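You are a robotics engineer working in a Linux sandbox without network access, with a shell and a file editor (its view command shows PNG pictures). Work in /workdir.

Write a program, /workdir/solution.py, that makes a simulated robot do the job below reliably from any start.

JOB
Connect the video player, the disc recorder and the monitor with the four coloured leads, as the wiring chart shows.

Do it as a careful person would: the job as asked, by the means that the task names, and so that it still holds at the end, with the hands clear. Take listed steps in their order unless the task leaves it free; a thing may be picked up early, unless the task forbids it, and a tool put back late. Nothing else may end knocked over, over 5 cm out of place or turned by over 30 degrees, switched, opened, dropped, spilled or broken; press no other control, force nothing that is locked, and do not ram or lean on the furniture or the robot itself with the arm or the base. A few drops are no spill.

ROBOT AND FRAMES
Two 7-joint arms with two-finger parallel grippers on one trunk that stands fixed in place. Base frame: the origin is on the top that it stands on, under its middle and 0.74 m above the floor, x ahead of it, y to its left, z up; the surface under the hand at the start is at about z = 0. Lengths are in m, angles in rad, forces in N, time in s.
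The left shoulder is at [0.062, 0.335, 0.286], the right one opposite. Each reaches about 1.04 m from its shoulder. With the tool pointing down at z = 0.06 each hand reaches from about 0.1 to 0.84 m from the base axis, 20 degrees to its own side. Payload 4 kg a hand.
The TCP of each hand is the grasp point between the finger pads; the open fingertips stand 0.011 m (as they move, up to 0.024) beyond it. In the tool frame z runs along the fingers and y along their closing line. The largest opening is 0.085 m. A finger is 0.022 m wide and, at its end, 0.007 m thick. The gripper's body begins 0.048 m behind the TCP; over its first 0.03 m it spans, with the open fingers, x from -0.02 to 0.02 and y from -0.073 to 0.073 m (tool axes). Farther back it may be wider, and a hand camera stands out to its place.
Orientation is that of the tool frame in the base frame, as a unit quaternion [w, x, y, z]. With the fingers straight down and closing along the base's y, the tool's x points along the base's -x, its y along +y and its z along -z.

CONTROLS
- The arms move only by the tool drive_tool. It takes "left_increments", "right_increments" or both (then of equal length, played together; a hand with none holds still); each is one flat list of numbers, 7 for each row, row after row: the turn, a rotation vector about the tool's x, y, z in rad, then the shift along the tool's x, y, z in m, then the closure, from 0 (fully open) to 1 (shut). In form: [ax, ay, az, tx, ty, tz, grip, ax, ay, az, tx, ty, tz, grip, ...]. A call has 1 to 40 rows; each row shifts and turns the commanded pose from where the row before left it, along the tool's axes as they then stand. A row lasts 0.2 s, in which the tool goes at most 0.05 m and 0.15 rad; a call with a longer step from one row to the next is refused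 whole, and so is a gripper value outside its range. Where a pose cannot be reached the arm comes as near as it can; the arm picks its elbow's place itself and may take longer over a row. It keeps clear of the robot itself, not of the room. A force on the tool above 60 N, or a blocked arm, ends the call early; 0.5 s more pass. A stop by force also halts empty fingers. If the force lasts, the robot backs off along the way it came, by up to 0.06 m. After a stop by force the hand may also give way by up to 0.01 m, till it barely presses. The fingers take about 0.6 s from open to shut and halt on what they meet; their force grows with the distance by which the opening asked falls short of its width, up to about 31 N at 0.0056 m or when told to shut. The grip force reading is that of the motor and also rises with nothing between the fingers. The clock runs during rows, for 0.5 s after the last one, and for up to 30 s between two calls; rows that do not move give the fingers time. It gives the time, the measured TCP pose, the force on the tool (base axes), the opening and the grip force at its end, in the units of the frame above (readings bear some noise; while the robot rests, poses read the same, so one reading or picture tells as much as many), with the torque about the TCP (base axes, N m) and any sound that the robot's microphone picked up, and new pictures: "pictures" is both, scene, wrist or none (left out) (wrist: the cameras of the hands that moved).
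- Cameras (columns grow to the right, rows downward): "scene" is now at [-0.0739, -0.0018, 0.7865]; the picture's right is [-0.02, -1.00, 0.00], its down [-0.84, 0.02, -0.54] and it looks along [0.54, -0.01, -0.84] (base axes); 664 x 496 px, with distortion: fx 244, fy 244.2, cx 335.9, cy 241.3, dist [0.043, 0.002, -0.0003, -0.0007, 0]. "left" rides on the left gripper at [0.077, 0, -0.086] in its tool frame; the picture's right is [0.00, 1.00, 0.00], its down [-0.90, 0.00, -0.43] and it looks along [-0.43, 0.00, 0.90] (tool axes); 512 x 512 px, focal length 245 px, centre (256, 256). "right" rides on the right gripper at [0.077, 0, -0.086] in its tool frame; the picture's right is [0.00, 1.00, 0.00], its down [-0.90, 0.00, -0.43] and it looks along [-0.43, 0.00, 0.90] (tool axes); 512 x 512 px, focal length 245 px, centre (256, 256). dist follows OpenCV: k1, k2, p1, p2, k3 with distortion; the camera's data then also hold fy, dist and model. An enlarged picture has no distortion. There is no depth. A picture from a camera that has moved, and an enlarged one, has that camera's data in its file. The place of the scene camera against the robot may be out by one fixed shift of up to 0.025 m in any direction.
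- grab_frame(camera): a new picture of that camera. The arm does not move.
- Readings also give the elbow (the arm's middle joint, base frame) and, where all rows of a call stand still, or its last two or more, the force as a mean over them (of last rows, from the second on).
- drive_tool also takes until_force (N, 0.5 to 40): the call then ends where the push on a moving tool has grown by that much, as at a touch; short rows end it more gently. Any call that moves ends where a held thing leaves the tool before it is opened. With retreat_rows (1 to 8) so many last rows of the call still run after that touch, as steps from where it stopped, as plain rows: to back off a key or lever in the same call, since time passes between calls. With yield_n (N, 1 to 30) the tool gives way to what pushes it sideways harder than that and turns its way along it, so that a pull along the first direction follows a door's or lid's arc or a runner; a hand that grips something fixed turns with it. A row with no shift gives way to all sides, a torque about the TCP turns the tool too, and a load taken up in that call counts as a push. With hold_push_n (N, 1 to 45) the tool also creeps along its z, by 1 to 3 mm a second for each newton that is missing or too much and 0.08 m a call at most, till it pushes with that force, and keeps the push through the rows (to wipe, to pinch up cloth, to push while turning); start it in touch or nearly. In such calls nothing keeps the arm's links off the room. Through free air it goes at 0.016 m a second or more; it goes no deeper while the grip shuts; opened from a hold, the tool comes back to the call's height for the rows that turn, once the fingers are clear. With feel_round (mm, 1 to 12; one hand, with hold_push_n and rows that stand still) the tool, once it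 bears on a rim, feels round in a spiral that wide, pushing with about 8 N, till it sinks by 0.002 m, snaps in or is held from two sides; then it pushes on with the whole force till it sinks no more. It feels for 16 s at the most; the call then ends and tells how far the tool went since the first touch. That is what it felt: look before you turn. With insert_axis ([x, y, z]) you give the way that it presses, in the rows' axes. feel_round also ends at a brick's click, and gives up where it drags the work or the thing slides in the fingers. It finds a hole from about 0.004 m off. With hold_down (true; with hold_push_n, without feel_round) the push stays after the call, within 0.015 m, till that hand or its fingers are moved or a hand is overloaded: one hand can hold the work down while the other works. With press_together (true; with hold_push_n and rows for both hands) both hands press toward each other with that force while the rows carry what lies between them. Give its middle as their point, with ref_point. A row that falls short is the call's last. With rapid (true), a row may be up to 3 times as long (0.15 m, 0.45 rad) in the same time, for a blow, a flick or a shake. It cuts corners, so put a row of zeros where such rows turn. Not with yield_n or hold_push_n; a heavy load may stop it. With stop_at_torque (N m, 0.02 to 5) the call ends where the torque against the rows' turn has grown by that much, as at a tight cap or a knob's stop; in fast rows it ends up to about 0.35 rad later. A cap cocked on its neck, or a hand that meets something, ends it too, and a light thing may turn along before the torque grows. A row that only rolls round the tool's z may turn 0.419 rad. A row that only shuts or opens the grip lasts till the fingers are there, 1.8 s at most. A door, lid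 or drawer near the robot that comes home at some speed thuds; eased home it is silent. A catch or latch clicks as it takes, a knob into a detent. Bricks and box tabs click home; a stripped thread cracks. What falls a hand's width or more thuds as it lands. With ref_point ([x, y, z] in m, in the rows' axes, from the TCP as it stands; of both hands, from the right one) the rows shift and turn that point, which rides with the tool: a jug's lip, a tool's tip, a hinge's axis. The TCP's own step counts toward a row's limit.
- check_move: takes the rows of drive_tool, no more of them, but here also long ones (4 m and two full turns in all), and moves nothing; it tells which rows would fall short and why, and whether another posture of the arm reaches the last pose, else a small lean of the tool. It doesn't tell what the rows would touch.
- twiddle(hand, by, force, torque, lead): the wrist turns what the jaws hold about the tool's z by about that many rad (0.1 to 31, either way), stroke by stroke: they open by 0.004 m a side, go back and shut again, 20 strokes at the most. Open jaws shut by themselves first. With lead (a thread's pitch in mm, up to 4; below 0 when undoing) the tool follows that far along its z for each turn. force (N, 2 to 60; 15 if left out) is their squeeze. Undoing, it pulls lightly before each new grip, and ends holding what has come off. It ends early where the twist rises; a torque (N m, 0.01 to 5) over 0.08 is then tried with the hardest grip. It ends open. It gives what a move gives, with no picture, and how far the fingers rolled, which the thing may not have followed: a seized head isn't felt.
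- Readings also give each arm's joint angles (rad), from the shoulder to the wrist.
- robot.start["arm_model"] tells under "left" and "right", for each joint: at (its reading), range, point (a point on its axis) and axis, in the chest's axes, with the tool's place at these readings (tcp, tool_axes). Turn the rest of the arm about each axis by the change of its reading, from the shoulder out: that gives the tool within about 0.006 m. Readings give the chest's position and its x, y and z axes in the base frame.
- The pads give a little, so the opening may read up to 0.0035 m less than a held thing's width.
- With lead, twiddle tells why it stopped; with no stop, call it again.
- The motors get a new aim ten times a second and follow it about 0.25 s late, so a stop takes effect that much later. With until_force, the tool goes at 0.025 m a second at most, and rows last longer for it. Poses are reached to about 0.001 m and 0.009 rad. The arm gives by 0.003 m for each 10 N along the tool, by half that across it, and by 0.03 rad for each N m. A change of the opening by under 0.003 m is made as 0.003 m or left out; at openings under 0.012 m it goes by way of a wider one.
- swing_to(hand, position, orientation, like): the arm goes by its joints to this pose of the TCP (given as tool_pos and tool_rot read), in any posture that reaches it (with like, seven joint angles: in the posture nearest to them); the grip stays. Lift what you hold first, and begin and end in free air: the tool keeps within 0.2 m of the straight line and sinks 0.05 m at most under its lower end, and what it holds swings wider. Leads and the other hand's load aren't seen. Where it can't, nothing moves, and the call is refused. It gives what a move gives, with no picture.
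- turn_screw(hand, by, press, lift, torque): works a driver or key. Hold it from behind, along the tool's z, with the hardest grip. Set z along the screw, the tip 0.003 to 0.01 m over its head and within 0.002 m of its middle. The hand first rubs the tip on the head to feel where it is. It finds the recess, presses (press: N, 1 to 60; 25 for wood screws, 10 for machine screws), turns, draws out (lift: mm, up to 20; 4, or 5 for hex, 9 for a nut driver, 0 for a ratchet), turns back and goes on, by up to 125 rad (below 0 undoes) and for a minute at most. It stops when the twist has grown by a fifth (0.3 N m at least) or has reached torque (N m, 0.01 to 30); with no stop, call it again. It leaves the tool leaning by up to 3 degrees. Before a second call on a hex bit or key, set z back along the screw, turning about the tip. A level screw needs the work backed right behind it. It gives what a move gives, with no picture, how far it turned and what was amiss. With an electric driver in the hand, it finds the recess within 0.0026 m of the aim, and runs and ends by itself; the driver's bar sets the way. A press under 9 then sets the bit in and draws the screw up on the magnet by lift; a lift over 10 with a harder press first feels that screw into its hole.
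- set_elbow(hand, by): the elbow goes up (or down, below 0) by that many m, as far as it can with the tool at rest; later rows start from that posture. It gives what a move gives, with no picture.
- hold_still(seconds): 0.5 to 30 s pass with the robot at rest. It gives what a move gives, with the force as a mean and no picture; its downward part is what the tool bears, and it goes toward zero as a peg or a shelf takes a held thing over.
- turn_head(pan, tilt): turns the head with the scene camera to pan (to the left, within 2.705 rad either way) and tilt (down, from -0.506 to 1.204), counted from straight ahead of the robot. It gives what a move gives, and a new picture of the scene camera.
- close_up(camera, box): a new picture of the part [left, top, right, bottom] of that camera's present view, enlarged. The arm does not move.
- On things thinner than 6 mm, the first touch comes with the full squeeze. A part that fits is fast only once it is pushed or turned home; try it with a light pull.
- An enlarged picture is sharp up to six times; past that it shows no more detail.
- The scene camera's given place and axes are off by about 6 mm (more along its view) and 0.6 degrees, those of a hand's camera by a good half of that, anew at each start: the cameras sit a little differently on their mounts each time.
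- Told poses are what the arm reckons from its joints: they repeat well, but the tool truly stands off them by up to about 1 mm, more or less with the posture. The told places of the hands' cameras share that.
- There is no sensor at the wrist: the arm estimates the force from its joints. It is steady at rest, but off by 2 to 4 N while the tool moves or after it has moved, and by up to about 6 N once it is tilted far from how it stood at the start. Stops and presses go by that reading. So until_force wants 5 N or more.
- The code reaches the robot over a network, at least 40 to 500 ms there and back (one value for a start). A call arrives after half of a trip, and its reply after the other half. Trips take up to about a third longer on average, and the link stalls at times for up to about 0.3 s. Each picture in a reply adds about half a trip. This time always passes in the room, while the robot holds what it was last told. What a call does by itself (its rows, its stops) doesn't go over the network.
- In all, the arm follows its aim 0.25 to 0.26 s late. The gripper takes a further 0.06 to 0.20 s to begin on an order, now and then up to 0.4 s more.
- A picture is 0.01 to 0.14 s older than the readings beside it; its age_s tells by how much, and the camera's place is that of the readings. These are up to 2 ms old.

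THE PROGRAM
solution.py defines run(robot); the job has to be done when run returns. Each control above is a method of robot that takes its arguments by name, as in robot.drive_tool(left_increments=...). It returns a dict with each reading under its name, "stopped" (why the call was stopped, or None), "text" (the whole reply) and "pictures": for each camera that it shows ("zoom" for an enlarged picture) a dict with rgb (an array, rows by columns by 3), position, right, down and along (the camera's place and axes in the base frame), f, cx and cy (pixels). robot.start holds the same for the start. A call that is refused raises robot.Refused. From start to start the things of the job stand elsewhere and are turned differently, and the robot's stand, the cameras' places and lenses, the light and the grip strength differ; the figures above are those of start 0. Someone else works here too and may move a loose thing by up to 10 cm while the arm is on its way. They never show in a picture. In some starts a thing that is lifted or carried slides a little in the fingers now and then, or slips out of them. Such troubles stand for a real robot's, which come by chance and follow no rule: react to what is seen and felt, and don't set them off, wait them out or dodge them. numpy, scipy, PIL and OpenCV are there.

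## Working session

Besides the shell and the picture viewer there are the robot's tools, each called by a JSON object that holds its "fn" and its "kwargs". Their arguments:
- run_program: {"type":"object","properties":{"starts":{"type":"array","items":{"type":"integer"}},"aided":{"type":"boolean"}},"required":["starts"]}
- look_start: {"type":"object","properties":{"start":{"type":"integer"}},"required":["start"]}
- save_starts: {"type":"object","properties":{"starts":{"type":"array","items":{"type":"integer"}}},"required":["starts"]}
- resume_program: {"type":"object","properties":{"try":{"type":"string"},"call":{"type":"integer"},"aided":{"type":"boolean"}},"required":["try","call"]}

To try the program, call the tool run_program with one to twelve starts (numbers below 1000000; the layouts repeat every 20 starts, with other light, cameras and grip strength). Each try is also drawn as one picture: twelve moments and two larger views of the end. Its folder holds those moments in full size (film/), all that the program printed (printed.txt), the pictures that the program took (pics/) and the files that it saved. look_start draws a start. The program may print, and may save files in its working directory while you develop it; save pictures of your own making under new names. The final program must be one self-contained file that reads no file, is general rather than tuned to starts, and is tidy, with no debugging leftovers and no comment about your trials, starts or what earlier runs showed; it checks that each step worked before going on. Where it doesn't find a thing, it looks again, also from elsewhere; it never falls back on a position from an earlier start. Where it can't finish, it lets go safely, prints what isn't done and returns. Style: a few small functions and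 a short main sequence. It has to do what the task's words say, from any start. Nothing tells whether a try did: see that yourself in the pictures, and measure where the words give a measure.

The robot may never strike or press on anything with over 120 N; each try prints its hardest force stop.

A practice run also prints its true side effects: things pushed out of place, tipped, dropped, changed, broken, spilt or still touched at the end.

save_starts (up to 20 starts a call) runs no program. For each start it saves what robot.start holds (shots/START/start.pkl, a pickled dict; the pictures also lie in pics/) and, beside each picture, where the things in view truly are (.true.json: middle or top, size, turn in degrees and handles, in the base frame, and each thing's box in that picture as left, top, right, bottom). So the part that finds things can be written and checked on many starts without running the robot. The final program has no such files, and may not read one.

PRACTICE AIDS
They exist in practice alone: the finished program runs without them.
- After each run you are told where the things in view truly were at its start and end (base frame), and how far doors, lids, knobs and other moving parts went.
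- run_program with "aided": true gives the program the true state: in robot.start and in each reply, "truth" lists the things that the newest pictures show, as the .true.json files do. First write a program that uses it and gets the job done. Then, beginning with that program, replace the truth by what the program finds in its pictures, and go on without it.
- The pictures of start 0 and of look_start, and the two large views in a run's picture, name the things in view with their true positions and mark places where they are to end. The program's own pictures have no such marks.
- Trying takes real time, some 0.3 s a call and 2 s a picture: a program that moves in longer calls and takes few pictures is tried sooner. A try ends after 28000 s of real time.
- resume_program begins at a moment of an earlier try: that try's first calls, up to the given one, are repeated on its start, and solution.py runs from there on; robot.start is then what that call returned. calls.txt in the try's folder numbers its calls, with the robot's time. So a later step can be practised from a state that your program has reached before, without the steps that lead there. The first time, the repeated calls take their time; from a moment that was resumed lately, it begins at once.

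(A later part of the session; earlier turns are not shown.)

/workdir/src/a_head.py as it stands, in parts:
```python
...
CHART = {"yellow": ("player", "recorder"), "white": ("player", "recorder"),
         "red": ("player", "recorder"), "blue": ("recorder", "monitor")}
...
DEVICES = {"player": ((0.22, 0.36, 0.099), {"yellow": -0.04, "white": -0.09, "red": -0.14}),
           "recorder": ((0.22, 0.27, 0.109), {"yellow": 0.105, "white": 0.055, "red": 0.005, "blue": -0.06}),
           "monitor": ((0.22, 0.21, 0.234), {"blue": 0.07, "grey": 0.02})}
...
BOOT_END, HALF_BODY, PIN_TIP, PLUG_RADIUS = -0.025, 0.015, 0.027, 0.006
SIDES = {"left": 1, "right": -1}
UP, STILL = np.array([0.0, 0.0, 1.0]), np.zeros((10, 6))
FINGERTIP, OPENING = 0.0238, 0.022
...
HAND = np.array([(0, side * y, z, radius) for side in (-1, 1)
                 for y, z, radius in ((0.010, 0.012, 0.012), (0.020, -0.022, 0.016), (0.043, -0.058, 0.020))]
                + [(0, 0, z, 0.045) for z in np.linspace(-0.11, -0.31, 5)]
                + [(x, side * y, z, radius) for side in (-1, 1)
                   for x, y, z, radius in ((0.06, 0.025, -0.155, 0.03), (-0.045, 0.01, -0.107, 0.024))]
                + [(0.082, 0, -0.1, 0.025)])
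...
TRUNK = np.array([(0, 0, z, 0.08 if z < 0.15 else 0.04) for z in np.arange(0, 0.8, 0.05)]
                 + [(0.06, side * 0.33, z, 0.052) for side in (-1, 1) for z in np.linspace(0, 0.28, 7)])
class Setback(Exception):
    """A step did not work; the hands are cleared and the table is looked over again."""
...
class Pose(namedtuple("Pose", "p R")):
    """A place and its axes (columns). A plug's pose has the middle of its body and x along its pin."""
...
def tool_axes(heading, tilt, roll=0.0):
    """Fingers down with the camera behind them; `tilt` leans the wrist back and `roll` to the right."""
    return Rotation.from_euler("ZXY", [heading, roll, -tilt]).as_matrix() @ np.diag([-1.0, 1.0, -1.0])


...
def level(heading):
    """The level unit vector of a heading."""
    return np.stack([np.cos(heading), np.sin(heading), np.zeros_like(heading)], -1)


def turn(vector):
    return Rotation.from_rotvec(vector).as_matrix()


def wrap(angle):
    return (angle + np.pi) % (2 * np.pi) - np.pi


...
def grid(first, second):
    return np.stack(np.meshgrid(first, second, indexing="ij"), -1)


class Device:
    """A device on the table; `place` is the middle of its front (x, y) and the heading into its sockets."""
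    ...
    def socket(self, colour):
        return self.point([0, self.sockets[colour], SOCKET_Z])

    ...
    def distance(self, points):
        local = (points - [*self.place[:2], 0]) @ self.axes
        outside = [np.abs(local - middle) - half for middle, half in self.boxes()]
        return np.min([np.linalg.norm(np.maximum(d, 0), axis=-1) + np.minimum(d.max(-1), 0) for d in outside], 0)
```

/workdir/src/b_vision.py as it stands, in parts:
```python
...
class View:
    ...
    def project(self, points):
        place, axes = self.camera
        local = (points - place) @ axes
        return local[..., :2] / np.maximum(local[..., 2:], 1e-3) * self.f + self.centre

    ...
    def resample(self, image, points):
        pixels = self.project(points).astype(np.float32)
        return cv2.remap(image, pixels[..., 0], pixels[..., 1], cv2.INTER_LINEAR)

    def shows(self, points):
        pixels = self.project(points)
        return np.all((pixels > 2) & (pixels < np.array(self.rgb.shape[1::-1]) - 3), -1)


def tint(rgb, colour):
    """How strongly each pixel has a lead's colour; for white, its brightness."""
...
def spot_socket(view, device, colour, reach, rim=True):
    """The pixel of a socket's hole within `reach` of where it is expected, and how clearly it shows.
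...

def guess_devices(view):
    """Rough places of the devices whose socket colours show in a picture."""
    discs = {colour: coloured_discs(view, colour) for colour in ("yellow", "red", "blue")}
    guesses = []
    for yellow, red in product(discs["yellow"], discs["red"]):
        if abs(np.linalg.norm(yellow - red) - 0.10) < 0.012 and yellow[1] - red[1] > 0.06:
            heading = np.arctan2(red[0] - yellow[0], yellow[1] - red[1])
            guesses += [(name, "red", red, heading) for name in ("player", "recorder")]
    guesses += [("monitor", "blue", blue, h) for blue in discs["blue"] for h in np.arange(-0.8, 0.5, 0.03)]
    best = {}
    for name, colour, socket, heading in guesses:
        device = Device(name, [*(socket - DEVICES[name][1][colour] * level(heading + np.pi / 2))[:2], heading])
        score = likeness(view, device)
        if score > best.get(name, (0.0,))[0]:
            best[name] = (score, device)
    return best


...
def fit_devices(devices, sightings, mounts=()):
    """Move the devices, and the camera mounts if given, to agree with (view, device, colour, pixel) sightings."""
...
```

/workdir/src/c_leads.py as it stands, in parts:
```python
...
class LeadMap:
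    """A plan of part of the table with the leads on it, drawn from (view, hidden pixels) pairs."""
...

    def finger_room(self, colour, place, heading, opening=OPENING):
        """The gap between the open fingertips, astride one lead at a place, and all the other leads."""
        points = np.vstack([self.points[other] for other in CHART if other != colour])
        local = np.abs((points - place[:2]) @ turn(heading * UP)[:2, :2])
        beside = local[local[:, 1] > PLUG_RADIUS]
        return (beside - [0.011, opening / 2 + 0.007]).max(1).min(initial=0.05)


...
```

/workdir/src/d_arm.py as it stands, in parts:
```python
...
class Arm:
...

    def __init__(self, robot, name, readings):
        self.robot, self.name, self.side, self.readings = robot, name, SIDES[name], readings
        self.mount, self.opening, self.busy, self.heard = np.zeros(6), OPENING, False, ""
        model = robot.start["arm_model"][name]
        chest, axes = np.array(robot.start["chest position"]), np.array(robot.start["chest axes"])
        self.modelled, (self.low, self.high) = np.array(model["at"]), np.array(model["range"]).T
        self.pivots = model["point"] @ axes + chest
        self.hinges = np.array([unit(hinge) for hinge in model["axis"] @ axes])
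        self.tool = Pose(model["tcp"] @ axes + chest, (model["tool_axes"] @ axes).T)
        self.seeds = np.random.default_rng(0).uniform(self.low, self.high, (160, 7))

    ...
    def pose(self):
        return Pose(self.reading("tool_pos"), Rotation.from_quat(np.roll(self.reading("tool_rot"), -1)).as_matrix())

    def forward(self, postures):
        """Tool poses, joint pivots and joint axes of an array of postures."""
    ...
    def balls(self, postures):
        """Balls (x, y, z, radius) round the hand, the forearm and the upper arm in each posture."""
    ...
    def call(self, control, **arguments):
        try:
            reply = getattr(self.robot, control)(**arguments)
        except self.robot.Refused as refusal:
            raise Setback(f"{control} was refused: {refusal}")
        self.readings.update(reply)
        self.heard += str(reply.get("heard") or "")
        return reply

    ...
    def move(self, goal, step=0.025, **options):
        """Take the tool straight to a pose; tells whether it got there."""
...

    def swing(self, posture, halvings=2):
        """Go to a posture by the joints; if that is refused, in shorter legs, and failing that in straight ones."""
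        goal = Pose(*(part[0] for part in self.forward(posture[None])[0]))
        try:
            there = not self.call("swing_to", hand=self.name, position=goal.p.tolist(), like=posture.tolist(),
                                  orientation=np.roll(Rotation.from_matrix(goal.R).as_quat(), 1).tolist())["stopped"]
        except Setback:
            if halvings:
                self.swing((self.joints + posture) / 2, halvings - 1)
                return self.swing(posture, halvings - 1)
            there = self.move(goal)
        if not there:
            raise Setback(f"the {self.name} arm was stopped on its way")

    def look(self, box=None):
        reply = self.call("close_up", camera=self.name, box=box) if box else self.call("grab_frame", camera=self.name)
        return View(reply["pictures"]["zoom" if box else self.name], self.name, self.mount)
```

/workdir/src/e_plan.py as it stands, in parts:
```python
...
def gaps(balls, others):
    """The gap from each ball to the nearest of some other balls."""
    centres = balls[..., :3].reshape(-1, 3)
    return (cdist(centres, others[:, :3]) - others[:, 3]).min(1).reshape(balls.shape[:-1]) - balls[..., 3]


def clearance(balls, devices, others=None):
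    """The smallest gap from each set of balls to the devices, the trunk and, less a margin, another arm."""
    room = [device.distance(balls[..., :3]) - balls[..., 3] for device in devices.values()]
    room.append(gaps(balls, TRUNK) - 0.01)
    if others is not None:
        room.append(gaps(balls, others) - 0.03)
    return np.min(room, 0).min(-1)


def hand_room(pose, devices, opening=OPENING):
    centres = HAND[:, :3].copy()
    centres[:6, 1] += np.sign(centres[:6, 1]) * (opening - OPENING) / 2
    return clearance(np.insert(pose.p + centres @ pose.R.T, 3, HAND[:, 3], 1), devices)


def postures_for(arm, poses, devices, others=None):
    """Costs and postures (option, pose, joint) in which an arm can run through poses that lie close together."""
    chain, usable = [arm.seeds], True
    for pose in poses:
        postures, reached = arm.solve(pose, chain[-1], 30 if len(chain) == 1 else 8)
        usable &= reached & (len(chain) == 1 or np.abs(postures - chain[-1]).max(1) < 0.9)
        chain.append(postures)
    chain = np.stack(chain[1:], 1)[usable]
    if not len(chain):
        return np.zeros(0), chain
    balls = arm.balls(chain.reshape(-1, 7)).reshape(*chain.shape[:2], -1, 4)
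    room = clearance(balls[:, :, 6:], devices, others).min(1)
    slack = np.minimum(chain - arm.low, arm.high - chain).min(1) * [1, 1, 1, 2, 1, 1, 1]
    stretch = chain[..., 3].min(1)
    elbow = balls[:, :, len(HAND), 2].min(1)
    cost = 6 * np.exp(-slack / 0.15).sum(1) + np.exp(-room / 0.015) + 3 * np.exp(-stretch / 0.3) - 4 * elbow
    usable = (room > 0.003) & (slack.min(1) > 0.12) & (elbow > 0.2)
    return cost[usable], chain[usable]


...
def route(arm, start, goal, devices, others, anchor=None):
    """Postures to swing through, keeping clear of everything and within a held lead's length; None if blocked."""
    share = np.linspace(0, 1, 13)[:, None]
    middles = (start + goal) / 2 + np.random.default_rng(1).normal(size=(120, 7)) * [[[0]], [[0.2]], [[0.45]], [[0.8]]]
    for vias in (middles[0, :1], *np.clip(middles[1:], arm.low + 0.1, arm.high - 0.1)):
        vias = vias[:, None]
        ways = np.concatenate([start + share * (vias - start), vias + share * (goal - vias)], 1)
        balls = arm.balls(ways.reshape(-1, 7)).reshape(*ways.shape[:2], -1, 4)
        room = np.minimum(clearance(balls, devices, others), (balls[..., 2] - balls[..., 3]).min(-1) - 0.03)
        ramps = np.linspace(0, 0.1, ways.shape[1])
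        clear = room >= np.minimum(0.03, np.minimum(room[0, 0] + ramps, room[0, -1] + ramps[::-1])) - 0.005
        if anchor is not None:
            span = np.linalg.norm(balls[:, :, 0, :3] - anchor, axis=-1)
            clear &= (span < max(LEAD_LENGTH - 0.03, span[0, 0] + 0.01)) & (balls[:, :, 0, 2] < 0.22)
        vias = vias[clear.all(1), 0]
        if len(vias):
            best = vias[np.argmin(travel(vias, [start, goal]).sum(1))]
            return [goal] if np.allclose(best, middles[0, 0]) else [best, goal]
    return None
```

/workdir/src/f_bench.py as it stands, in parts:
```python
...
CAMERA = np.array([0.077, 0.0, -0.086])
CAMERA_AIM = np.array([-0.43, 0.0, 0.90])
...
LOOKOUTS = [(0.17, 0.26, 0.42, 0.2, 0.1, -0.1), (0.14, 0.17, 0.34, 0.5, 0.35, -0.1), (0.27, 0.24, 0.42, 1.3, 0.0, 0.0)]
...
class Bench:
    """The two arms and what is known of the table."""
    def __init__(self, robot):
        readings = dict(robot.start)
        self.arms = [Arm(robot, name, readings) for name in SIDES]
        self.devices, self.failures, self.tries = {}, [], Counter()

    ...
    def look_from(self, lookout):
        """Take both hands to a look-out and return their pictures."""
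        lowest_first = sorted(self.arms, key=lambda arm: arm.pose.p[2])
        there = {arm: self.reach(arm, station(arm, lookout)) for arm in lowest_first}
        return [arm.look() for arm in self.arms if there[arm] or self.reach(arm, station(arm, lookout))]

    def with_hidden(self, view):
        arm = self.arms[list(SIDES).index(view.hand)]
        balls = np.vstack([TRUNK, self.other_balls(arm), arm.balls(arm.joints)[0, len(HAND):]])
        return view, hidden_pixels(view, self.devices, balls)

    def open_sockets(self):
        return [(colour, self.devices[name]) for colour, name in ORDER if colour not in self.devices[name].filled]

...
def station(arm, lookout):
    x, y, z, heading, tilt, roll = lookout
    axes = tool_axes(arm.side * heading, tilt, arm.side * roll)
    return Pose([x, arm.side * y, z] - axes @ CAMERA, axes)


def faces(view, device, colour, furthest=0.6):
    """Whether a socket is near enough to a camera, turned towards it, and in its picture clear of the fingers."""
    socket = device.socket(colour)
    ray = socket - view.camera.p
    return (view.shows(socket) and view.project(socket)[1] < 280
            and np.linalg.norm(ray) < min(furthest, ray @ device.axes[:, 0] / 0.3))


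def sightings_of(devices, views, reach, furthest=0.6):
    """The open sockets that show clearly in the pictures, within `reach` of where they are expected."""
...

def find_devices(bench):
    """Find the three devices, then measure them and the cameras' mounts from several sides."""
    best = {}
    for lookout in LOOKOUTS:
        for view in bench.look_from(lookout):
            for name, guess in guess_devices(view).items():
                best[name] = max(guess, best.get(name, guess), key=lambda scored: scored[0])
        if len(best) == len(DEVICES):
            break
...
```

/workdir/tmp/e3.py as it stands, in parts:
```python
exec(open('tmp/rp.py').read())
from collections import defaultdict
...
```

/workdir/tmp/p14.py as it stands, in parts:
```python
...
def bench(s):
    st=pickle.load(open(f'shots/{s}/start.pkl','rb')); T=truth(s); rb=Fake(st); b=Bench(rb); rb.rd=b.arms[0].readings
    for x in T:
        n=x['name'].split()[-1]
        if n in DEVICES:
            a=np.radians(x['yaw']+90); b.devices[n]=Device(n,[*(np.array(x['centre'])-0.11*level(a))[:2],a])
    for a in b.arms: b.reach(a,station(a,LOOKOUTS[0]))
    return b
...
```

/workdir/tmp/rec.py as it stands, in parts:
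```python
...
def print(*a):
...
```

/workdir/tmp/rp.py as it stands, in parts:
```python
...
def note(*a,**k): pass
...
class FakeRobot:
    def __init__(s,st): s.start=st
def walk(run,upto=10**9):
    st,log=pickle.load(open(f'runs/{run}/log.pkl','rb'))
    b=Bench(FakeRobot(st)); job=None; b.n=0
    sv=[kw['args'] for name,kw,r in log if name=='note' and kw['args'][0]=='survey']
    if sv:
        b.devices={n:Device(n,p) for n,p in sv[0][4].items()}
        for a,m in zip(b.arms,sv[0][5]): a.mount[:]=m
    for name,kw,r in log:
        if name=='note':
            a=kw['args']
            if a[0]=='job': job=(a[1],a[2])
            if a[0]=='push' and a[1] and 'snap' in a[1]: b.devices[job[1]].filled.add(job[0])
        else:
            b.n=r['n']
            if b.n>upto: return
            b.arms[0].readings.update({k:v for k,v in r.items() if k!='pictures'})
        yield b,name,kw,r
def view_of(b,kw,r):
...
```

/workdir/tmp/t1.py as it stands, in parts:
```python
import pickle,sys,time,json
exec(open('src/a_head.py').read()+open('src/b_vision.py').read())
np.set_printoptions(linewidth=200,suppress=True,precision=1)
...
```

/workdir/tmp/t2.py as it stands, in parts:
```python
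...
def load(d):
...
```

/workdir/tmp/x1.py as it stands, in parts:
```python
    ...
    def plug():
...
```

```bash
cd /workdir && cp -r src tmp/src_027 && python - <<'EOF'
import re
def sub(path, old, new, count=1):
    s=open(path).read()
    assert s.count(old)>=1, (path, old[:60])
    if count==1: assert s.count(old)==1, (path, 'multiple', old[:60])
    open(path,'w').write(s.replace(old,new))

# ---- vision: plug presence
sub('src/b_vision.py', '''def guess_devices(view):''', '''def plug_shows(view, device, colour):
    """How clearly a plug stands out of its socket in a picture, from 0 to about 0.5; None if that is out of sight."""
    seat = device.seat(colour)
    along = np.linspace(-0.028, -0.010, 6) if colour == "white" else np.linspace(-0.024, 0.002, 8)
    points = seat.p + grid(along, np.linspace(-0.016, 0.016, 17)) @ seat.R.T[:2]
    if not view.shows(points).all() or view.project(points)[..., 1].max() > 270:
        return None
    shade = tint(view.resample(view.rgb, points), colour)
    middle = shade[:, 5:-5].max(1)
    if colour == "white":
        return np.median(1 - np.maximum(shade[:, :4].min(1), shade[:, -4:].min(1)) / (middle + 0.01))
    return np.sort(middle)[1]


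def guess_devices(view):''')

# ---- leads: strict footprint
sub('src/c_leads.py', '''    def finger_room(self, colour, place, heading, opening=OPENING):
        """The gap between the open fingertips, astride one lead at a place, and all the other leads."""
        points = np.vstack([self.points[other] for other in CHART if other != colour])
        local = np.abs((points - place[:2]) @ turn(heading * UP)[:2, :2])
        beside = local[local[:, 1] > PLUG_RADIUS]
        return (beside - [0.011, opening / 2 + 0.007]).max(1).min(initial=0.05)
''', '''    def finger_room(self, colour, place, heading, opening=OPENING, ignored=0.0):
        """The gap from the open fingertips astride a lead, and from all between them, to the other leads."""
        points = np.vstack([self.points[other] for other in CHART if other != colour])
        local = np.abs((points - place[:2]) @ turn(heading * UP)[:2, :2])
        return (local[local[:, 1] >= ignored] - [0.011, opening / 2 + 0.007]).max(1).min(initial=0.05)

    def plug_room(self, colour, plug):
        """The fingers' room at a plug, whose own glare must not pass for the white lead."""
        return self.finger_room(colour, plug.p, plug.heading, ignored=PLUG_RADIUS)
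''')

# ---- arm: shared sounds, short swings
sub('src/d_arm.py', '''    def __init__(self, robot, name, readings):
        self.robot, self.name, self.side, self.readings = robot, name, SIDES[name], readings
        self.mount, self.opening, self.busy, self.heard = np.zeros(6), OPENING, False, ""
''', '''    def __init__(self, robot, name, readings, heard):
        self.robot, self.name, self.side, self.readings, self.heard = robot, name, SIDES[name], readings, heard
        self.mount, self.opening, self.busy = np.zeros(6), OPENING, False
''')
sub('src/d_arm.py', '''        self.heard += str(reply.get("heard") or "")
''', '''        self.heard.update(sound for sound in ("snap", "pop") if sound in str(reply.get("heard")))
''')
s=open('src/d_arm.py').read()
a=s.index('    def swing(self'); b=s.index('    def look(self')
s=s[:a]+'''    def swing(self, posture, halvings=3):
        """Go to a posture by the joints; a way that bows out far, or is refused, is taken in halves."""
        places, axes = self.forward(np.linspace(self.joints, posture, 9))[0]
        bow = np.linalg.norm(places - np.linspace(places[0], places[-1], 9), axis=1).max()
        sag = min(places[0, 2], places[-1, 2]) - places[:, 2].min()
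        try:
            if halvings and (bow > 0.13 or sag > 0.035):
                raise Setback("the way bows out too far for one swing")
            there = not self.call("swing_to", hand=self.name, position=places[-1].tolist(), like=posture.tolist(),
                                  orientation=np.roll(Rotation.from_matrix(axes[-1]).as_quat(), 1).tolist())["stopped"]
        except Setback:
            if halvings:
                self.swing((self.joints + posture) / 2, halvings - 1)
                return self.swing(posture, halvings - 1)
            there = self.move(Pose(places[-1], axes[-1]))
        if not there:
            raise Setback(f"the {self.name} arm was stopped on its way")

'''+s[b:]
open('src/d_arm.py','w').write(s)

# ---- planning
sub('src/e_plan.py', '''def clearance(balls, devices, others=None):
    """The smallest gap from each set of balls to the devices, the trunk and, less a margin, another arm."""
    room = [device.distance(balls[..., :3]) - balls[..., 3] for device in devices.values()]
    room.append(gaps(balls, TRUNK) - 0.01)
    if others is not None:
        room.append(gaps(balls, others) - 0.03)
    return np.min(room, 0).min(-1)
''', '''def clearances(balls, devices, others=None):
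    """The smallest gap from each set of balls to each device, to the trunk and, less a margin, to another arm."""
    room = [device.distance(balls[..., :3]) - balls[..., 3] for device in devices.values()]
    room.append(gaps(balls, TRUNK) - 0.01)
    if others is not None:
        room.append(gaps(balls, others) - 0.03)
    return np.min(room, -1)
''')
sub('src/e_plan.py', 'return clearance(np.insert(pose.p + centres @ pose.R.T, 3, HAND[:, 3], 1), devices)', 'return clearances(np.insert(pose.p + centres @ pose.R.T, 3, HAND[:, 3], 1), devices).min()')
sub('src/e_plan.py', 'room = clearance(balls[:, :, 6:], devices, others).min(1)', 'room = clearances(balls[:, :, 6:], devices, others).min((0, 2))')
sub('src/e_plan.py', '''    share = np.linspace(0, 1, 13)[:, None]
''', '''    share = np.linspace(0, 1, 19)[:, None]
''')
sub('src/e_plan.py', '''        room = np.minimum(clearance(balls, devices, others), (balls[..., 2] - balls[..., 3]).min(-1) - 0.03)
        ramps = np.linspace(0, 0.1, ways.shape[1])
        clear = room >= np.minimum(0.03, np.minimum(room[0, 0] + ramps, room[0, -1] + ramps[::-1])) - 0.005
''', '''        room = np.array([*clearances(balls, devices, others), (balls[..., 2] - balls[..., 3]).min(-1) - 0.03])
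        # The way may run close to a thing only near an end that is itself as close to that thing.
        ramps = np.linspace(0, 0.1, ways.shape[1])
        needed = np.minimum(0.03, np.minimum(room[..., :1] + ramps, room[..., -1:] + ramps[::-1]))
        clear = np.all(room >= needed - 0.005, 0)
''')
EOF
cat > tmp/e4.py <<'EOF'
# new route() on all recorded swing sequences; guesses of the survey
exec(open('tmp/rp.py').read().replace("b=Bench(FakeRobot(st))","b=Bench(FakeRobot(st))"))
for run in sorted(os.listdir('runs')):
    if not run.startswith(('013','019','027','012','011')): continue
    views=[]; out=[]
    try:
      for b,name,kw,r in walk(run,30):
        if name=='note' and kw['args'][0]=='survey': break
        if name=='grab_frame':
            v=view_of(b,kw,r); v.mount=np.zeros(6); views.append(v)
    except Exception as e: print(run,e); continue
    for n,d in b.devices.items():
        g=[guess_devices(v).get(n) for v in views]
        es=[(s,max(np.linalg.norm(x.socket(c)-d.socket(c)) for c in d.sockets)) for s,x in filter(None,g)]
        out.append('%s n%d best %.0f bad[%s]'%(n[:3],len(es),max(es)[1]*1e3,' '.join('%.2f/%.2f:%.0f'%(s,max(es)[0],e*1e3) for s,e in es if e>0.012)))
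    print(run,len(views),' | '.join(sorted(out)))
EOF
sed -i 's/self.arms = \[Arm(robot, name, readings) for name in SIDES\]/self.heard = set()\n        self.arms = [Arm(robot, name, readings, self.heard) for name in SIDES]/' src/f_bench.py
python tmp/e4.py
```

```text
011_start0 10 mon n6 best 9 bad[0.15/0.61:22 0.28/0.61:25] | pla n5 best 2 bad[] | rec n7 best 11 bad[]
011_start1 8 mon n4 best 7 bad[0.10/0.59:24 0.11/0.59:26] | pla n4 best 4 bad[] | rec n6 best 2 bad[]
011_start10 8 mon n4 best 10 bad[0.61/0.67:35] | pla n5 best 6 bad[] | rec n6 best 8 bad[]
011_start11 8 mon n4 best 15 bad[0.66/0.66:15 0.55/0.66:14] | pla n4 best 3 bad[] | rec n6 best 5 bad[]
011_start13 7 mon n3 best 5 bad[] | pla n5 best 7 bad[] | rec n4 best 2 bad[]
011_start14 8 mon n4 best 4 bad[0.33/0.67:24] | pla n6 best 5 bad[] | rec n6 best 3 bad[0.40/0.54:14 0.30/0.54:14]
011_start15 8 mon n4 best 5 bad[] | pla n6 best 1 bad[] | rec n5 best 3 bad[0.34/0.52:14]
011_start3 7 mon n3 best 3 bad[] | pla n4 best 2 bad[] | rec n5 best 5 bad[]
011_start5 8 mon n4 best 1 bad[] | pla n3 best 5 bad[] | rec n6 best 3 bad[]
011_start6 8 mon n5 best 5 bad[0.59/0.65:23] | pla n6 best 8 bad[0.53/0.56:15 0.46/0.56:19] | rec n6 best 8 bad[0.30/0.45:14]
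011_start8 8 mon n4 best 4 bad[] | pla n4 best 2 bad[] | rec n6 best 6 bad[]
011_start9 8 mon n4 best 10 bad[0.57/0.62:34] | pla n4 best 5 bad[0.02/0.58:198] | rec n6 best 9 bad[]
012_start0 10 mon n6 best 7 bad[0.59/0.61:14 0.04/0.61:24 0.29/0.61:28] | pla n5 best 2 bad[] | rec n7 best 10 bad[]
012_start3 7 mon n3 best 5 bad[] | pla n4 best 2 bad[] | rec n5 best 5 bad[]
012_start5 8 mon n4 best 4 bad[] | pla n4 best 6 bad[] | rec n6 best 7 bad[]
012_start9 8 mon n4 best 33 bad[0.63/0.63:33] | pla n4 best 5 bad[0.02/0.58:198] | rec n6 best 7 bad[0.43/0.46:13]
013_start10 8 mon n4 best 9 bad[0.57/0.66:33] | pla n6 best 8 bad[] | rec n6 best 7 bad[]
013_start11 8 mon n4 best 15 bad[0.60/0.65:12 0.65/0.65:15 0.53/0.65:14] | pla n4 best 2 bad[] | rec n6 best 5 bad[]
013_start12 8 mon n4 best 9 bad[] | pla n5 best 2 bad[] | rec n6 best 6 bad[]
013_start13 7 mon n3 best 5 bad[] | pla n5 best 5 bad[] | rec n4 best 2 bad[]
013_start14 8 mon n4 best 5 bad[0.47/0.68:23] | pla n6 best 6 bad[] | rec n6 best 2 bad[0.40/0.54:15 0.31/0.54:15]
013_start15 8 mon n4 best 4 bad[] | pla n6 best 9 bad[] | rec n5 best 3 bad[0.33/0.51:14]
013_start16 8 mon n5 best 9 bad[0.01/0.59:23 0.23/0.59:20] | pla n2 best 12 bad[0.50/0.50:12] | rec n6 best 8 bad[]
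013_start17 8 mon n5 best 6 bad[] | pla n5 best 5 bad[] | rec n7 best 3 bad[]
013_start18 8 mon n4 best 23 bad[0.68/0.68:23] | pla n3 best 4 bad[] | rec n6 best 3 bad[]
013_start19 8 mon n4 best 2 bad[] | pla n4 best 2 bad[] | rec n6 best 3 bad[]
013_start6 8 mon n5 best 4 bad[0.58/0.66:23] | pla n6 best 10 bad[0.53/0.56:14 0.46/0.56:17] | rec n6 best 9 bad[0.42/0.45:12 0.31/0.45:14]
013_start8 8 mon n4 best 3 bad[] | pla n4 best 2 bad[] | rec n6 best 5 bad[]
019_start33 7 mon n3 best 3 bad[] | pla n4 best 8 bad[0.07/0.52:205] | rec n4 best 3 bad[]
019_start35 12 mon n4 best 6 bad[] | pla n6 best 4 bad[] | rec n7 best 1 bad[]
027_start20 8 mon n3 best 2 bad[] | pla n5 best 9 bad[] | rec n6 best 4 bad[]
027_start21 8 mon n4 best 4 bad[0.10/0.66:18] | pla n3 best 6 bad[] | rec n6 best 2 bad[]
027_start22 8 mon n3 best 4 bad[] | pla n3 best 3 bad[0.03/0.58:208] | rec n6 best 2 bad[]
027_start23 7 mon n3 best 5 bad[] | pla n4 best 2 bad[] | rec n5 best 6 bad[]
027_start24 7 mon n3 best 2 bad[] | pla n4 best 3 bad[] | rec n5 best 4 bad[]
027_start25 8 mon n4 best 5 bad[] | pla n5 best 7 bad[] | rec n6 best 3 bad[]
027_start26 8 mon n5 best 6 bad[0.04/0.73:25] | pla n5 best 1 bad[] | rec n6 best 3 bad[]
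027_start27 8 mon n4 best 8 bad[0.49/0.69:12] | pla n5 best 6 bad[] | rec n6 best 10 bad[]
027_start28 8 mon n4 best 3 bad[] | pla n3 best 6 bad[] | rec n6 best 3 bad[]
027_start29 8 mon n4 best 3 bad[] | pla n3 best 3 bad[0.02/0.54:205 0.08/0.54:208] | rec n6 best 6 bad[]
027_start30 8 mon n4 best 18 bad[0.64/0.67:18 0.67/0.67:18 0.42/0.67:14] | pla n5 best 13 bad[0.58/0.58:13] | rec n6 best 4 bad[]
027_start32 8 mon n4 best 6 bad[0.05/0.62:27] | pla n5 best 4 bad[] | rec n6 best 1 bad[]
```

```bash
cd /workdir && python - <<'EOF'
s=open('src/f_bench.py').read()
a=s.index('def find_devices(bench)')
s=s[:a]+'''def close_views(bench):
    """Pictures of the sockets from nearby, from three sides with each hand."""
    views = []
    for arm, (name, colour) in zip(bench.arms, (("player", "red"), ("recorder", "blue"))):
        device = bench.devices[name]
        for heading, roll in ((0.6, 0.0), (0.0, 0.35), (-0.45, 0.0)):
            for tilt in (0.42, 0.25, 0.1):
                axes = tool_axes(device.place[2] + arm.side * heading, tilt, arm.side * roll)
                pose = Pose(device.socket(colour) - axes @ (CAMERA + 0.26 * CAMERA_AIM), axes)
                if hand_room(pose, bench.devices) > 0.03 and bench.reach(arm, pose):
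                    views.append(arm.look())
                    break
        bench.reach(arm, station(arm, LOOKOUTS[0]))
    return views


def best_guesses(views):
    """For each device that shows, the rough place at which most of its sockets are seen in all the pictures."""
    guesses = [guess for view in views for guess in guess_devices(view).values()]
    guesses.sort(key=lambda guess: guess[0] + len(sightings_of([guess[1]], views, 0.01)))
    return {device.name: device for _, device in guesses}


def measure_devices(bench, views):
    """Fit the devices and the cameras' mounts to close pictures; tells whether they agree."""
    devices = list(bench.devices.values())
    for reach in (0.014, 0.007, 0.004):
        sightings = sightings_of(devices, views, reach, 0.42)
        misfit = fit_devices(devices, sightings, [arm.mount for arm in bench.arms])
    note("survey", len(views), len(sightings), misfit, {d.name: d.place for d in devices}, [a.mount for a in bench.arms])
    seen = Counter(device for device, _ in {sighting[1:3] for sighting in sightings})
    return misfit < 1.0 and all(seen[device] >= 2 for device in devices)


def find_devices(bench):
    """Find the three devices from afar, then measure them from nearby."""
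    far, near = [], []
    for lookout in LOOKOUTS:
        far += bench.look_from(lookout)
        bench.devices = best_guesses(far + near)
        if len(bench.devices) == len(DEVICES):
            near += close_views(bench)
            bench.devices = best_guesses(far + near)
            if measure_devices(bench, near):
                return True
    return False


def follow_devices(bench, views):
    """Keep up with a device that has been shifted."""
    for device in {device for _, device in bench.open_sockets()}:
        before = device.place.copy()
        sightings = sightings_of([device], views, 0.02)
        if not sightings and any(faces(view, device, colour) for view, colour in product(views, device.sockets)):
            device.place[:] = best_guesses(views).get(device.name, device).place
            sightings = sightings_of([device], views, 0.02)
        if sightings:
            fit_devices([device], sightings)
        shift = max(np.linalg.norm(device.socket(c) - Device(device.name, before).socket(c)) for c in device.sockets)
        note("follow", device.name, len(sightings), shift)
        if not sightings or shift < 0.005:
            device.place[:] = before


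def check_plugs(bench, views):
    """Count a socket as open again if its plug is gone: it was heard to pop out, or the hole shows."""
    for device in bench.devices.values():
        for colour in sorted(device.filled):
            shown = [share for share in (plug_shows(view, device, colour) for view in views) if share is not None]
            holes = [spot_socket(view, device, colour, 0.005)[1] for view in views if faces(view, device, colour)]
            if shown and np.mean(shown) < 0.3: note("check", colour, device.name, shown, holes)
            if shown and np.mean(shown) < 0.2 and ("pop" in bench.heard or max(holes, default=0) > 0.3):
                device.filled.remove(colour)


def look_over(bench, lookouts):
    """Check the devices and their plugs, and draw a plan of the table with the leads on it."""
    views = []
    for lookout in lookouts:
        new = bench.look_from(lookout)
        if not views:
            follow_devices(bench, new)
            check_plugs(bench, new)
        views += [bench.with_hidden(view) for view in new]
    return LeadMap(views, (0.3, 0.0), (0.3, 0.56), 0.0015)
'''
open('src/f_bench.py','w').write(s)
EOF
cat > tmp/e5.py <<'EOF'
exec(open('tmp/rp.py').read())
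def true_devs(T):
    out={}
    for x in T:
        n=x['name'].split()[-1]
        if n in DEVICES:
            a=np.radians(x['yaw']+90); out[n]=np.array([*(np.array(x['centre'])-0.11*level(a))[:2],a])
    return out
TR={}
for run in sorted(os.listdir('runs')):
    if run.startswith(('013','011','012','010')):
        st,_=pickle.load(open(f'runs/{run}/log.pkl','rb'))
        if 'truth' in st: TR[int(run.split('start')[1])]=true_devs(st['truth'])
pickle.dump(TR,open('tmp/true_devs.pkl','wb')); print(sorted(TR))
for run in sorted(os.listdir('runs')):
    if not run.startswith(('013','019','027','012','011')): continue
    views=[]; t=time.time()
    for b,name,kw,r in walk(run,30):
        if name=='note' and kw['args'][0]=='survey': nn=kw['args'][1]; break
        if name=='grab_frame': views.append(view_of(b,kw,r))
    old={n:d.place.copy() for n,d in b.devices.items()}
    for a in b.arms: a.mount[:]=0
    b.devices=best_guesses(views); ok=measure_devices(b,views[-nn:])
    T=TR.get(int(run.split('start')[1])%20,old)
    print(run,ok,'%.0fs'%(time.time()-t),' '.join('%s %.1f %.3f(%.3f)'%(n[:3],np.linalg.norm(d.socket(list(d.sockets)[0])-Device(n,T[n]).socket(list(d.sockets)[0]))*1e3,wrap(d.place[2]-T[n][2]),wrap(old[n][2]-T[n][2])) for n,d in sorted(b.devices.items())))
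EOF
python tmp/e5.py
```

```text
Traceback (most recent call last):
  File "/workdir/tmp/e5.py", line 12, in <module>
    st,_=pickle.load(open(f'runs/{run}/log.pkl','rb'))
         ~~~~~~~~~~~^^^^^^^^^^^^^^^^^^^^^^^^^^^^^^^^^^
EOFError: Ran out of input
```

```bash
cd /workdir && sed -i "s/if run.startswith(('013','011','012','010')):/if run.startswith(('013','011','012')):/" tmp/e5.py && python tmp/e5.py
```

```text
[0, 1, 3, 5, 6, 8, 9, 10, 11, 12, 13, 14, 15, 16, 17, 18, 19]
011_start0 True 10s mon 2.4 -0.011(-0.013) pla 1.5 -0.002(-0.002) rec 1.9 0.001(0.000)
011_start1 True 6s mon 1.2 0.002(0.002) pla 1.2 -0.001(-0.002) rec 0.7 -0.009(-0.009)
011_start10 True 8s mon 1.5 -0.009(-0.011) pla 1.3 0.001(-0.000) rec 1.1 0.004(0.003)
011_start11 True 8s mon 1.3 0.001(0.004) pla 1.2 -0.002(-0.002) rec 1.5 0.006(0.006)
011_start13 True 7s mon 1.4 -0.002(-0.001) pla 0.3 0.006(0.007) rec 0.6 0.005(0.004)
011_start14 True 7s mon 0.8 0.001(0.001) pla 1.6 -0.001(-0.001) rec 0.8 -0.000(0.000)
011_start15 True 7s mon 0.5 -0.006(-0.007) pla 1.1 -0.011(-0.010) rec 2.1 -0.011(-0.009)
011_start3 True 6s mon 1.3 -0.012(-0.010) pla 1.8 -0.003(-0.002) rec 0.5 0.000(0.001)
011_start5 True 7s mon 1.4 -0.006(-0.006) pla 1.4 -0.006(-0.005) rec 0.4 -0.006(-0.006)
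011_start6 True 7s mon 0.8 0.001(0.003) pla 1.1 -0.002(-0.001) rec 1.4 0.008(0.008)
011_start8 True 8s mon 1.4 -0.002(0.000) pla 1.8 -0.003(-0.004) rec 0.4 0.001(0.001)
011_start9 True 8s mon 0.5 -0.005(-0.007) pla 1.1 -0.002(-0.000) rec 1.7 0.006(0.005)
012_start0 True 12s mon 2.7 -0.016(-0.015) pla 1.4 -0.007(-0.005) rec 1.9 -0.001(-0.001)
012_start3 True 7s mon 1.5 -0.008(-0.007) pla 1.7 -0.001(-0.003) rec 0.6 0.001(0.001)
012_start5 True 7s mon 1.4 -0.008(-0.006) pla 1.1 -0.004(-0.004) rec 0.3 -0.005(-0.006)
012_start9 True 8s mon 0.7 -0.009(-0.008) pla 0.8 0.000(0.002) rec 1.7 0.006(0.006)
013_start10 True 9s mon 1.6 -0.003(-0.006) pla 1.8 0.005(0.003) rec 0.9 0.003(0.003)
013_start11 True 9s mon 0.9 0.007(0.005) pla 1.4 -0.003(-0.002) rec 1.5 0.008(0.008)
013_start12 True 9s mon 1.7 0.003(0.002) pla 1.4 -0.006(-0.004) rec 1.3 -0.000(-0.001)
013_start13 True 8s mon 1.5 -0.005(-0.006) pla 0.6 0.007(0.007) rec 0.8 0.006(0.007)
013_start14 True 9s mon 0.9 0.001(0.002) pla 1.4 -0.000(-0.000) rec 0.8 -0.000(-0.000)
013_start15 True 8s mon 0.5 -0.008(-0.007) pla 1.1 -0.009(-0.008) rec 1.8 -0.009(-0.009)
013_start16 True 7s mon 1.2 0.007(0.006) pla 2.1 0.005(0.004) rec 1.3 0.004(0.004)
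013_start17 True 9s mon 1.0 0.002(-0.000) pla 0.9 -0.001(-0.001) rec 0.6 -0.000(-0.000)
013_start18 True 8s mon 1.2 -0.002(-0.003) pla 1.2 -0.009(-0.009) rec 0.5 -0.000(0.000)
013_start19 True 8s mon 0.5 -0.001(-0.002) pla 0.3 -0.007(-0.006) rec 0.5 0.000(-0.001)
013_start6 True 9s mon 0.6 0.005(0.003) pla 0.8 -0.004(-0.004) rec 1.7 0.009(0.009)
013_start8 True 8s mon 0.7 0.004(0.005) pla 1.5 -0.002(-0.003) rec 0.6 0.002(0.003)
019_start33 True 7s mon 1.2 -0.009(-0.009) pla 1.5 -0.000(0.002) rec 0.7 -0.001(-0.000)
019_start35 True 12s mon 0.4 -0.002(-0.003) pla 0.5 -0.008(-0.007) rec 2.1 -0.008(-0.007)
027_start20 True 9s mon 2.0 -0.017(-0.015) pla 1.0 -0.006(-0.006) rec 0.6 0.000(0.000)
027_start21 True 8s mon 0.3 0.002(0.000) pla 0.9 0.004(0.001) rec 0.6 -0.005(-0.006)
027_start22 True 9s mon 0.9 -0.002(0.000) pla 208.1 -0.069(0.000) rec 0.5 -0.001(0.000)
027_start23 True 8s mon 1.2 -0.012(-0.008) pla 1.4 -0.004(-0.004) rec 0.4 0.003(0.003)
027_start24 True 9s mon 0.7 0.001(0.000) pla 0.6 -0.001(0.000) rec 0.5 0.000(0.000)
027_start25 True 17s mon 0.9 -0.009(-0.007) pla 2.3 -0.005(-0.005) rec 0.6 -0.004(-0.004)
027_start26 True 10s mon 0.7 0.000(-0.001) pla 0.5 -0.006(-0.005) rec 1.1 0.005(0.004)
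027_start27 True 9s mon 4.0 0.002(0.000) pla 1.0 0.001(0.000) rec 0.5 0.000(0.000)
027_start28 True 9s mon 1.5 0.002(0.002) pla 0.8 0.000(0.001) rec 0.1 0.000(-0.001)
027_start29 True 9s mon 0.5 -0.004(-0.005) pla 205.9 -0.026(0.006) rec 2.1 0.007(0.009)
027_start30 True 10s mon 0.6 -0.001(0.355) pla 1.3 -0.001(-0.002) rec 1.0 0.006(0.006)
027_start32 True 8s mon 1.2 -0.000(0.001) pla 1.6 -0.000(0.000) rec 0.4 0.003(0.003)
```

```bash
cd /workdir && sed -i 's/guess\[0\] + len(sightings_of(\[guess\[1\]\], views, 0.01)))/guess[0] * (1 + len(sightings_of([guess[1]], views, 0.01))))/' src/f_bench.py && python tmp/e5.py | awk '{m=0; if ($5>2.8||$8>2.8||$11>2.8||$2!="True"|| ($6+0)>0.018 || ($6+0)<-0.018) print}'
```

```text
[0, 1, 3, 5, 6, 8, 9, 10, 11, 12, 13, 14, 15, 16, 17, 18, 19]
027_start27 True 7s mon 4.0 0.002(0.000) pla 1.0 0.001(0.000) rec 0.4 0.000(0.000)
```

```bash
cd /workdir && cat tmp/sim.py; cat tmp/p20.py; ls shots | head -30
```

```text
"""Kinematic stand-in to catch coding errors and check the plans on all layouts."""
import pickle,sys,time,json,glob
exec(''.join(open(f).read() for f in sorted(glob.glob('src/[a-z]_*.py'))))
np.set_printoptions(linewidth=200,suppress=True,precision=2)
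def note(*a,**k): pass
class Fake:
    Refused=KeyError
    def __init__(s,st): s.start=st; s.t=0
    def swing_to(s,hand,position,orientation,like):
        s.t+=1+3*np.abs(np.array(like)-s.rd[hand+'_joint angles']).max()
        return {'stopped':None,hand+'_tool_pos':position,hand+'_tool_rot':orientation,hand+'_joint angles':like}
    def drive_tool(s,**k): return {'stopped':None}
def truth(s):
    T={}
    for f in glob.glob(f'shots/{s}/pics/*.true.json'):
        j=json.load(open(f)); j=j['things'] if isinstance(j,dict) else j
        for x in j: T[(x['name'],tuple(x.get('centre',())))]=x
    return list(T.values())
if __name__=='__main__':
  for s in map(int,sys.argv[1:]):
    st=pickle.load(open(f'shots/{s}/start.pkl','rb')); T=truth(s); rb=Fake(st); b=Bench(rb); rb.rd=b.arms[0].readings
    for x in T:
        n=x['name'].split()[-1]
        if n in DEVICES:
            a=np.radians(x['yaw']+90); b.devices[n]=Device(n,[*(np.array(x['centre'])-0.11*level(a))[:2],a])
    if len(b.devices)<3: print(s,'devices missing'); continue
    print(s,[b.reach(a,station(a,L)) for L in LOOKOUTS[1:]+[OUT_OF_THE_WAY]+LOOKOUTS[:1] for a in b.arms],b.arms[0].joints)
    for colour,name in ORDER:
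        P=[x for x in T if x['name']==colour+' plug']; side=1 if name==CHART[colour][0] else -1
        if len(P)<2: continue
        x=max(P,key=lambda x:side*x['centre'][1]); h=np.radians(x['yaw']+90); h+=np.pi*(np.sin(h)*side<0)
        plug=Pose(np.array(x['centre']),turn(h*UP)); t=time.time()
        job=plan_job(b,plug,colour,b.devices[name]); t1=time.time()-t
        if not job: print('   ',colour,name,plug.p,round(np.degrees(wrap(h))),'NONE',[round(hand_room(grasp_of(plug,k),b.devices),3) for k in (0.2,0.35)]); continue
        rb.t=0; job.arm.busy=True
        try:
            b.go(job.arm,job.pick[0]); b.go(job.arm,job.put[0]); ok=hold_down(b,job)
        except Setback as e: ok=e
        for a in b.arms: a.busy=False
        there=[b.reach(a,station(a,LOOKOUTS[0])) for a in b.arms*2]
        print('   ',colour,name,plug.p,round(np.degrees(wrap(h))),job.arm.name,job.tilt,job.roll,'carry %.1f'%np.abs(job.pick[0]-job.put[0]).max(),'brace',ok,there[2:],'swing %.0fs'%rb.t,'cpu %.1f %.1f'%(t1,time.time()-t))
import sys
sys.path.insert(0,'tmp')
from sim import *
import sim
def setup(s):
    st=pickle.load(open(f'shots/{s}/start.pkl','rb')); T=truth(s); rb=Fake(st); b=Bench(rb); rb.rd=b.arms[0].readings
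    for x in T:
        n=x['name'].split()[-1]
        if n in DEVICES:
            a=np.radians(x['yaw']+90); b.devices[n]=Device(n,[*(np.array(x['centre'])-0.11*level(a))[:2],a])
    [b.reach(a,station(a,LOOKOUTS[0])) for a in b.arms]
    return b,T
def plug_of(T,colour,name):
    P=[x for x in T if x['name']==colour+' plug']; side=1 if name==CHART[colour][0] else -1
    x=max(P,key=lambda x:side*x['centre'][1]); h=np.radians(x['yaw']+90); h+=np.pi*(np.sin(h)*side<0)
    return Pose(np.array(x['centre']),turn(h*UP))
if __name__=='__main__':
  for s in (12,17):
    b,T=setup(s); device=b.devices['recorder']; job=plan_job(b,plug_of(T,'yellow','recorder'),'yellow',device)
    job.arm.busy=True; b.go(job.arm,job.pick[0]); b.go(job.arm,job.put[0])
    helper=b.other(job.arm); others=np.vstack([*job.arm.balls(job.put), b.other_balls(helper)])
    print(s,{n:d.place for n,d in b.devices.items()},job.put[2])
    for depth,aside,lean,heading in product((0.06,0.13,0.18),(0.0,),(0.0,0.4,0.7),(0.0,0.7,1.8,2.6,-1.2)):
        edge = device.size[1] / 2 - 0.03
        across = np.clip(device.sockets[job.colour] + helper.side * aside, -edge, edge)
        point = device.point([depth, across, device.size[2] + 0.011 * np.sin(lean)])
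        pose = fingertips_at(point, turn([-helper.side * lean, 0, 0]) @ tool_axes(helper.side * heading, 0.0))
        c0,_=postures_for(helper,[pose+0.05*UP,pose],b.devices,None)
        c,p=postures_for(helper,[pose+0.05*UP,pose],b.devices,others)
        r=len(c) and bool(route(helper,helper.joints,p[np.argmin(c),0],b.devices,b.other_balls(helper)))
        print(f'{depth}/{lean}/{heading}:{len(c0)},{len(c)},{int(r)}',end='  ')
    print()
0
1
10
11
12
13
14
15
16
17
18
19
2
3
4
5
6
7
8
9
```

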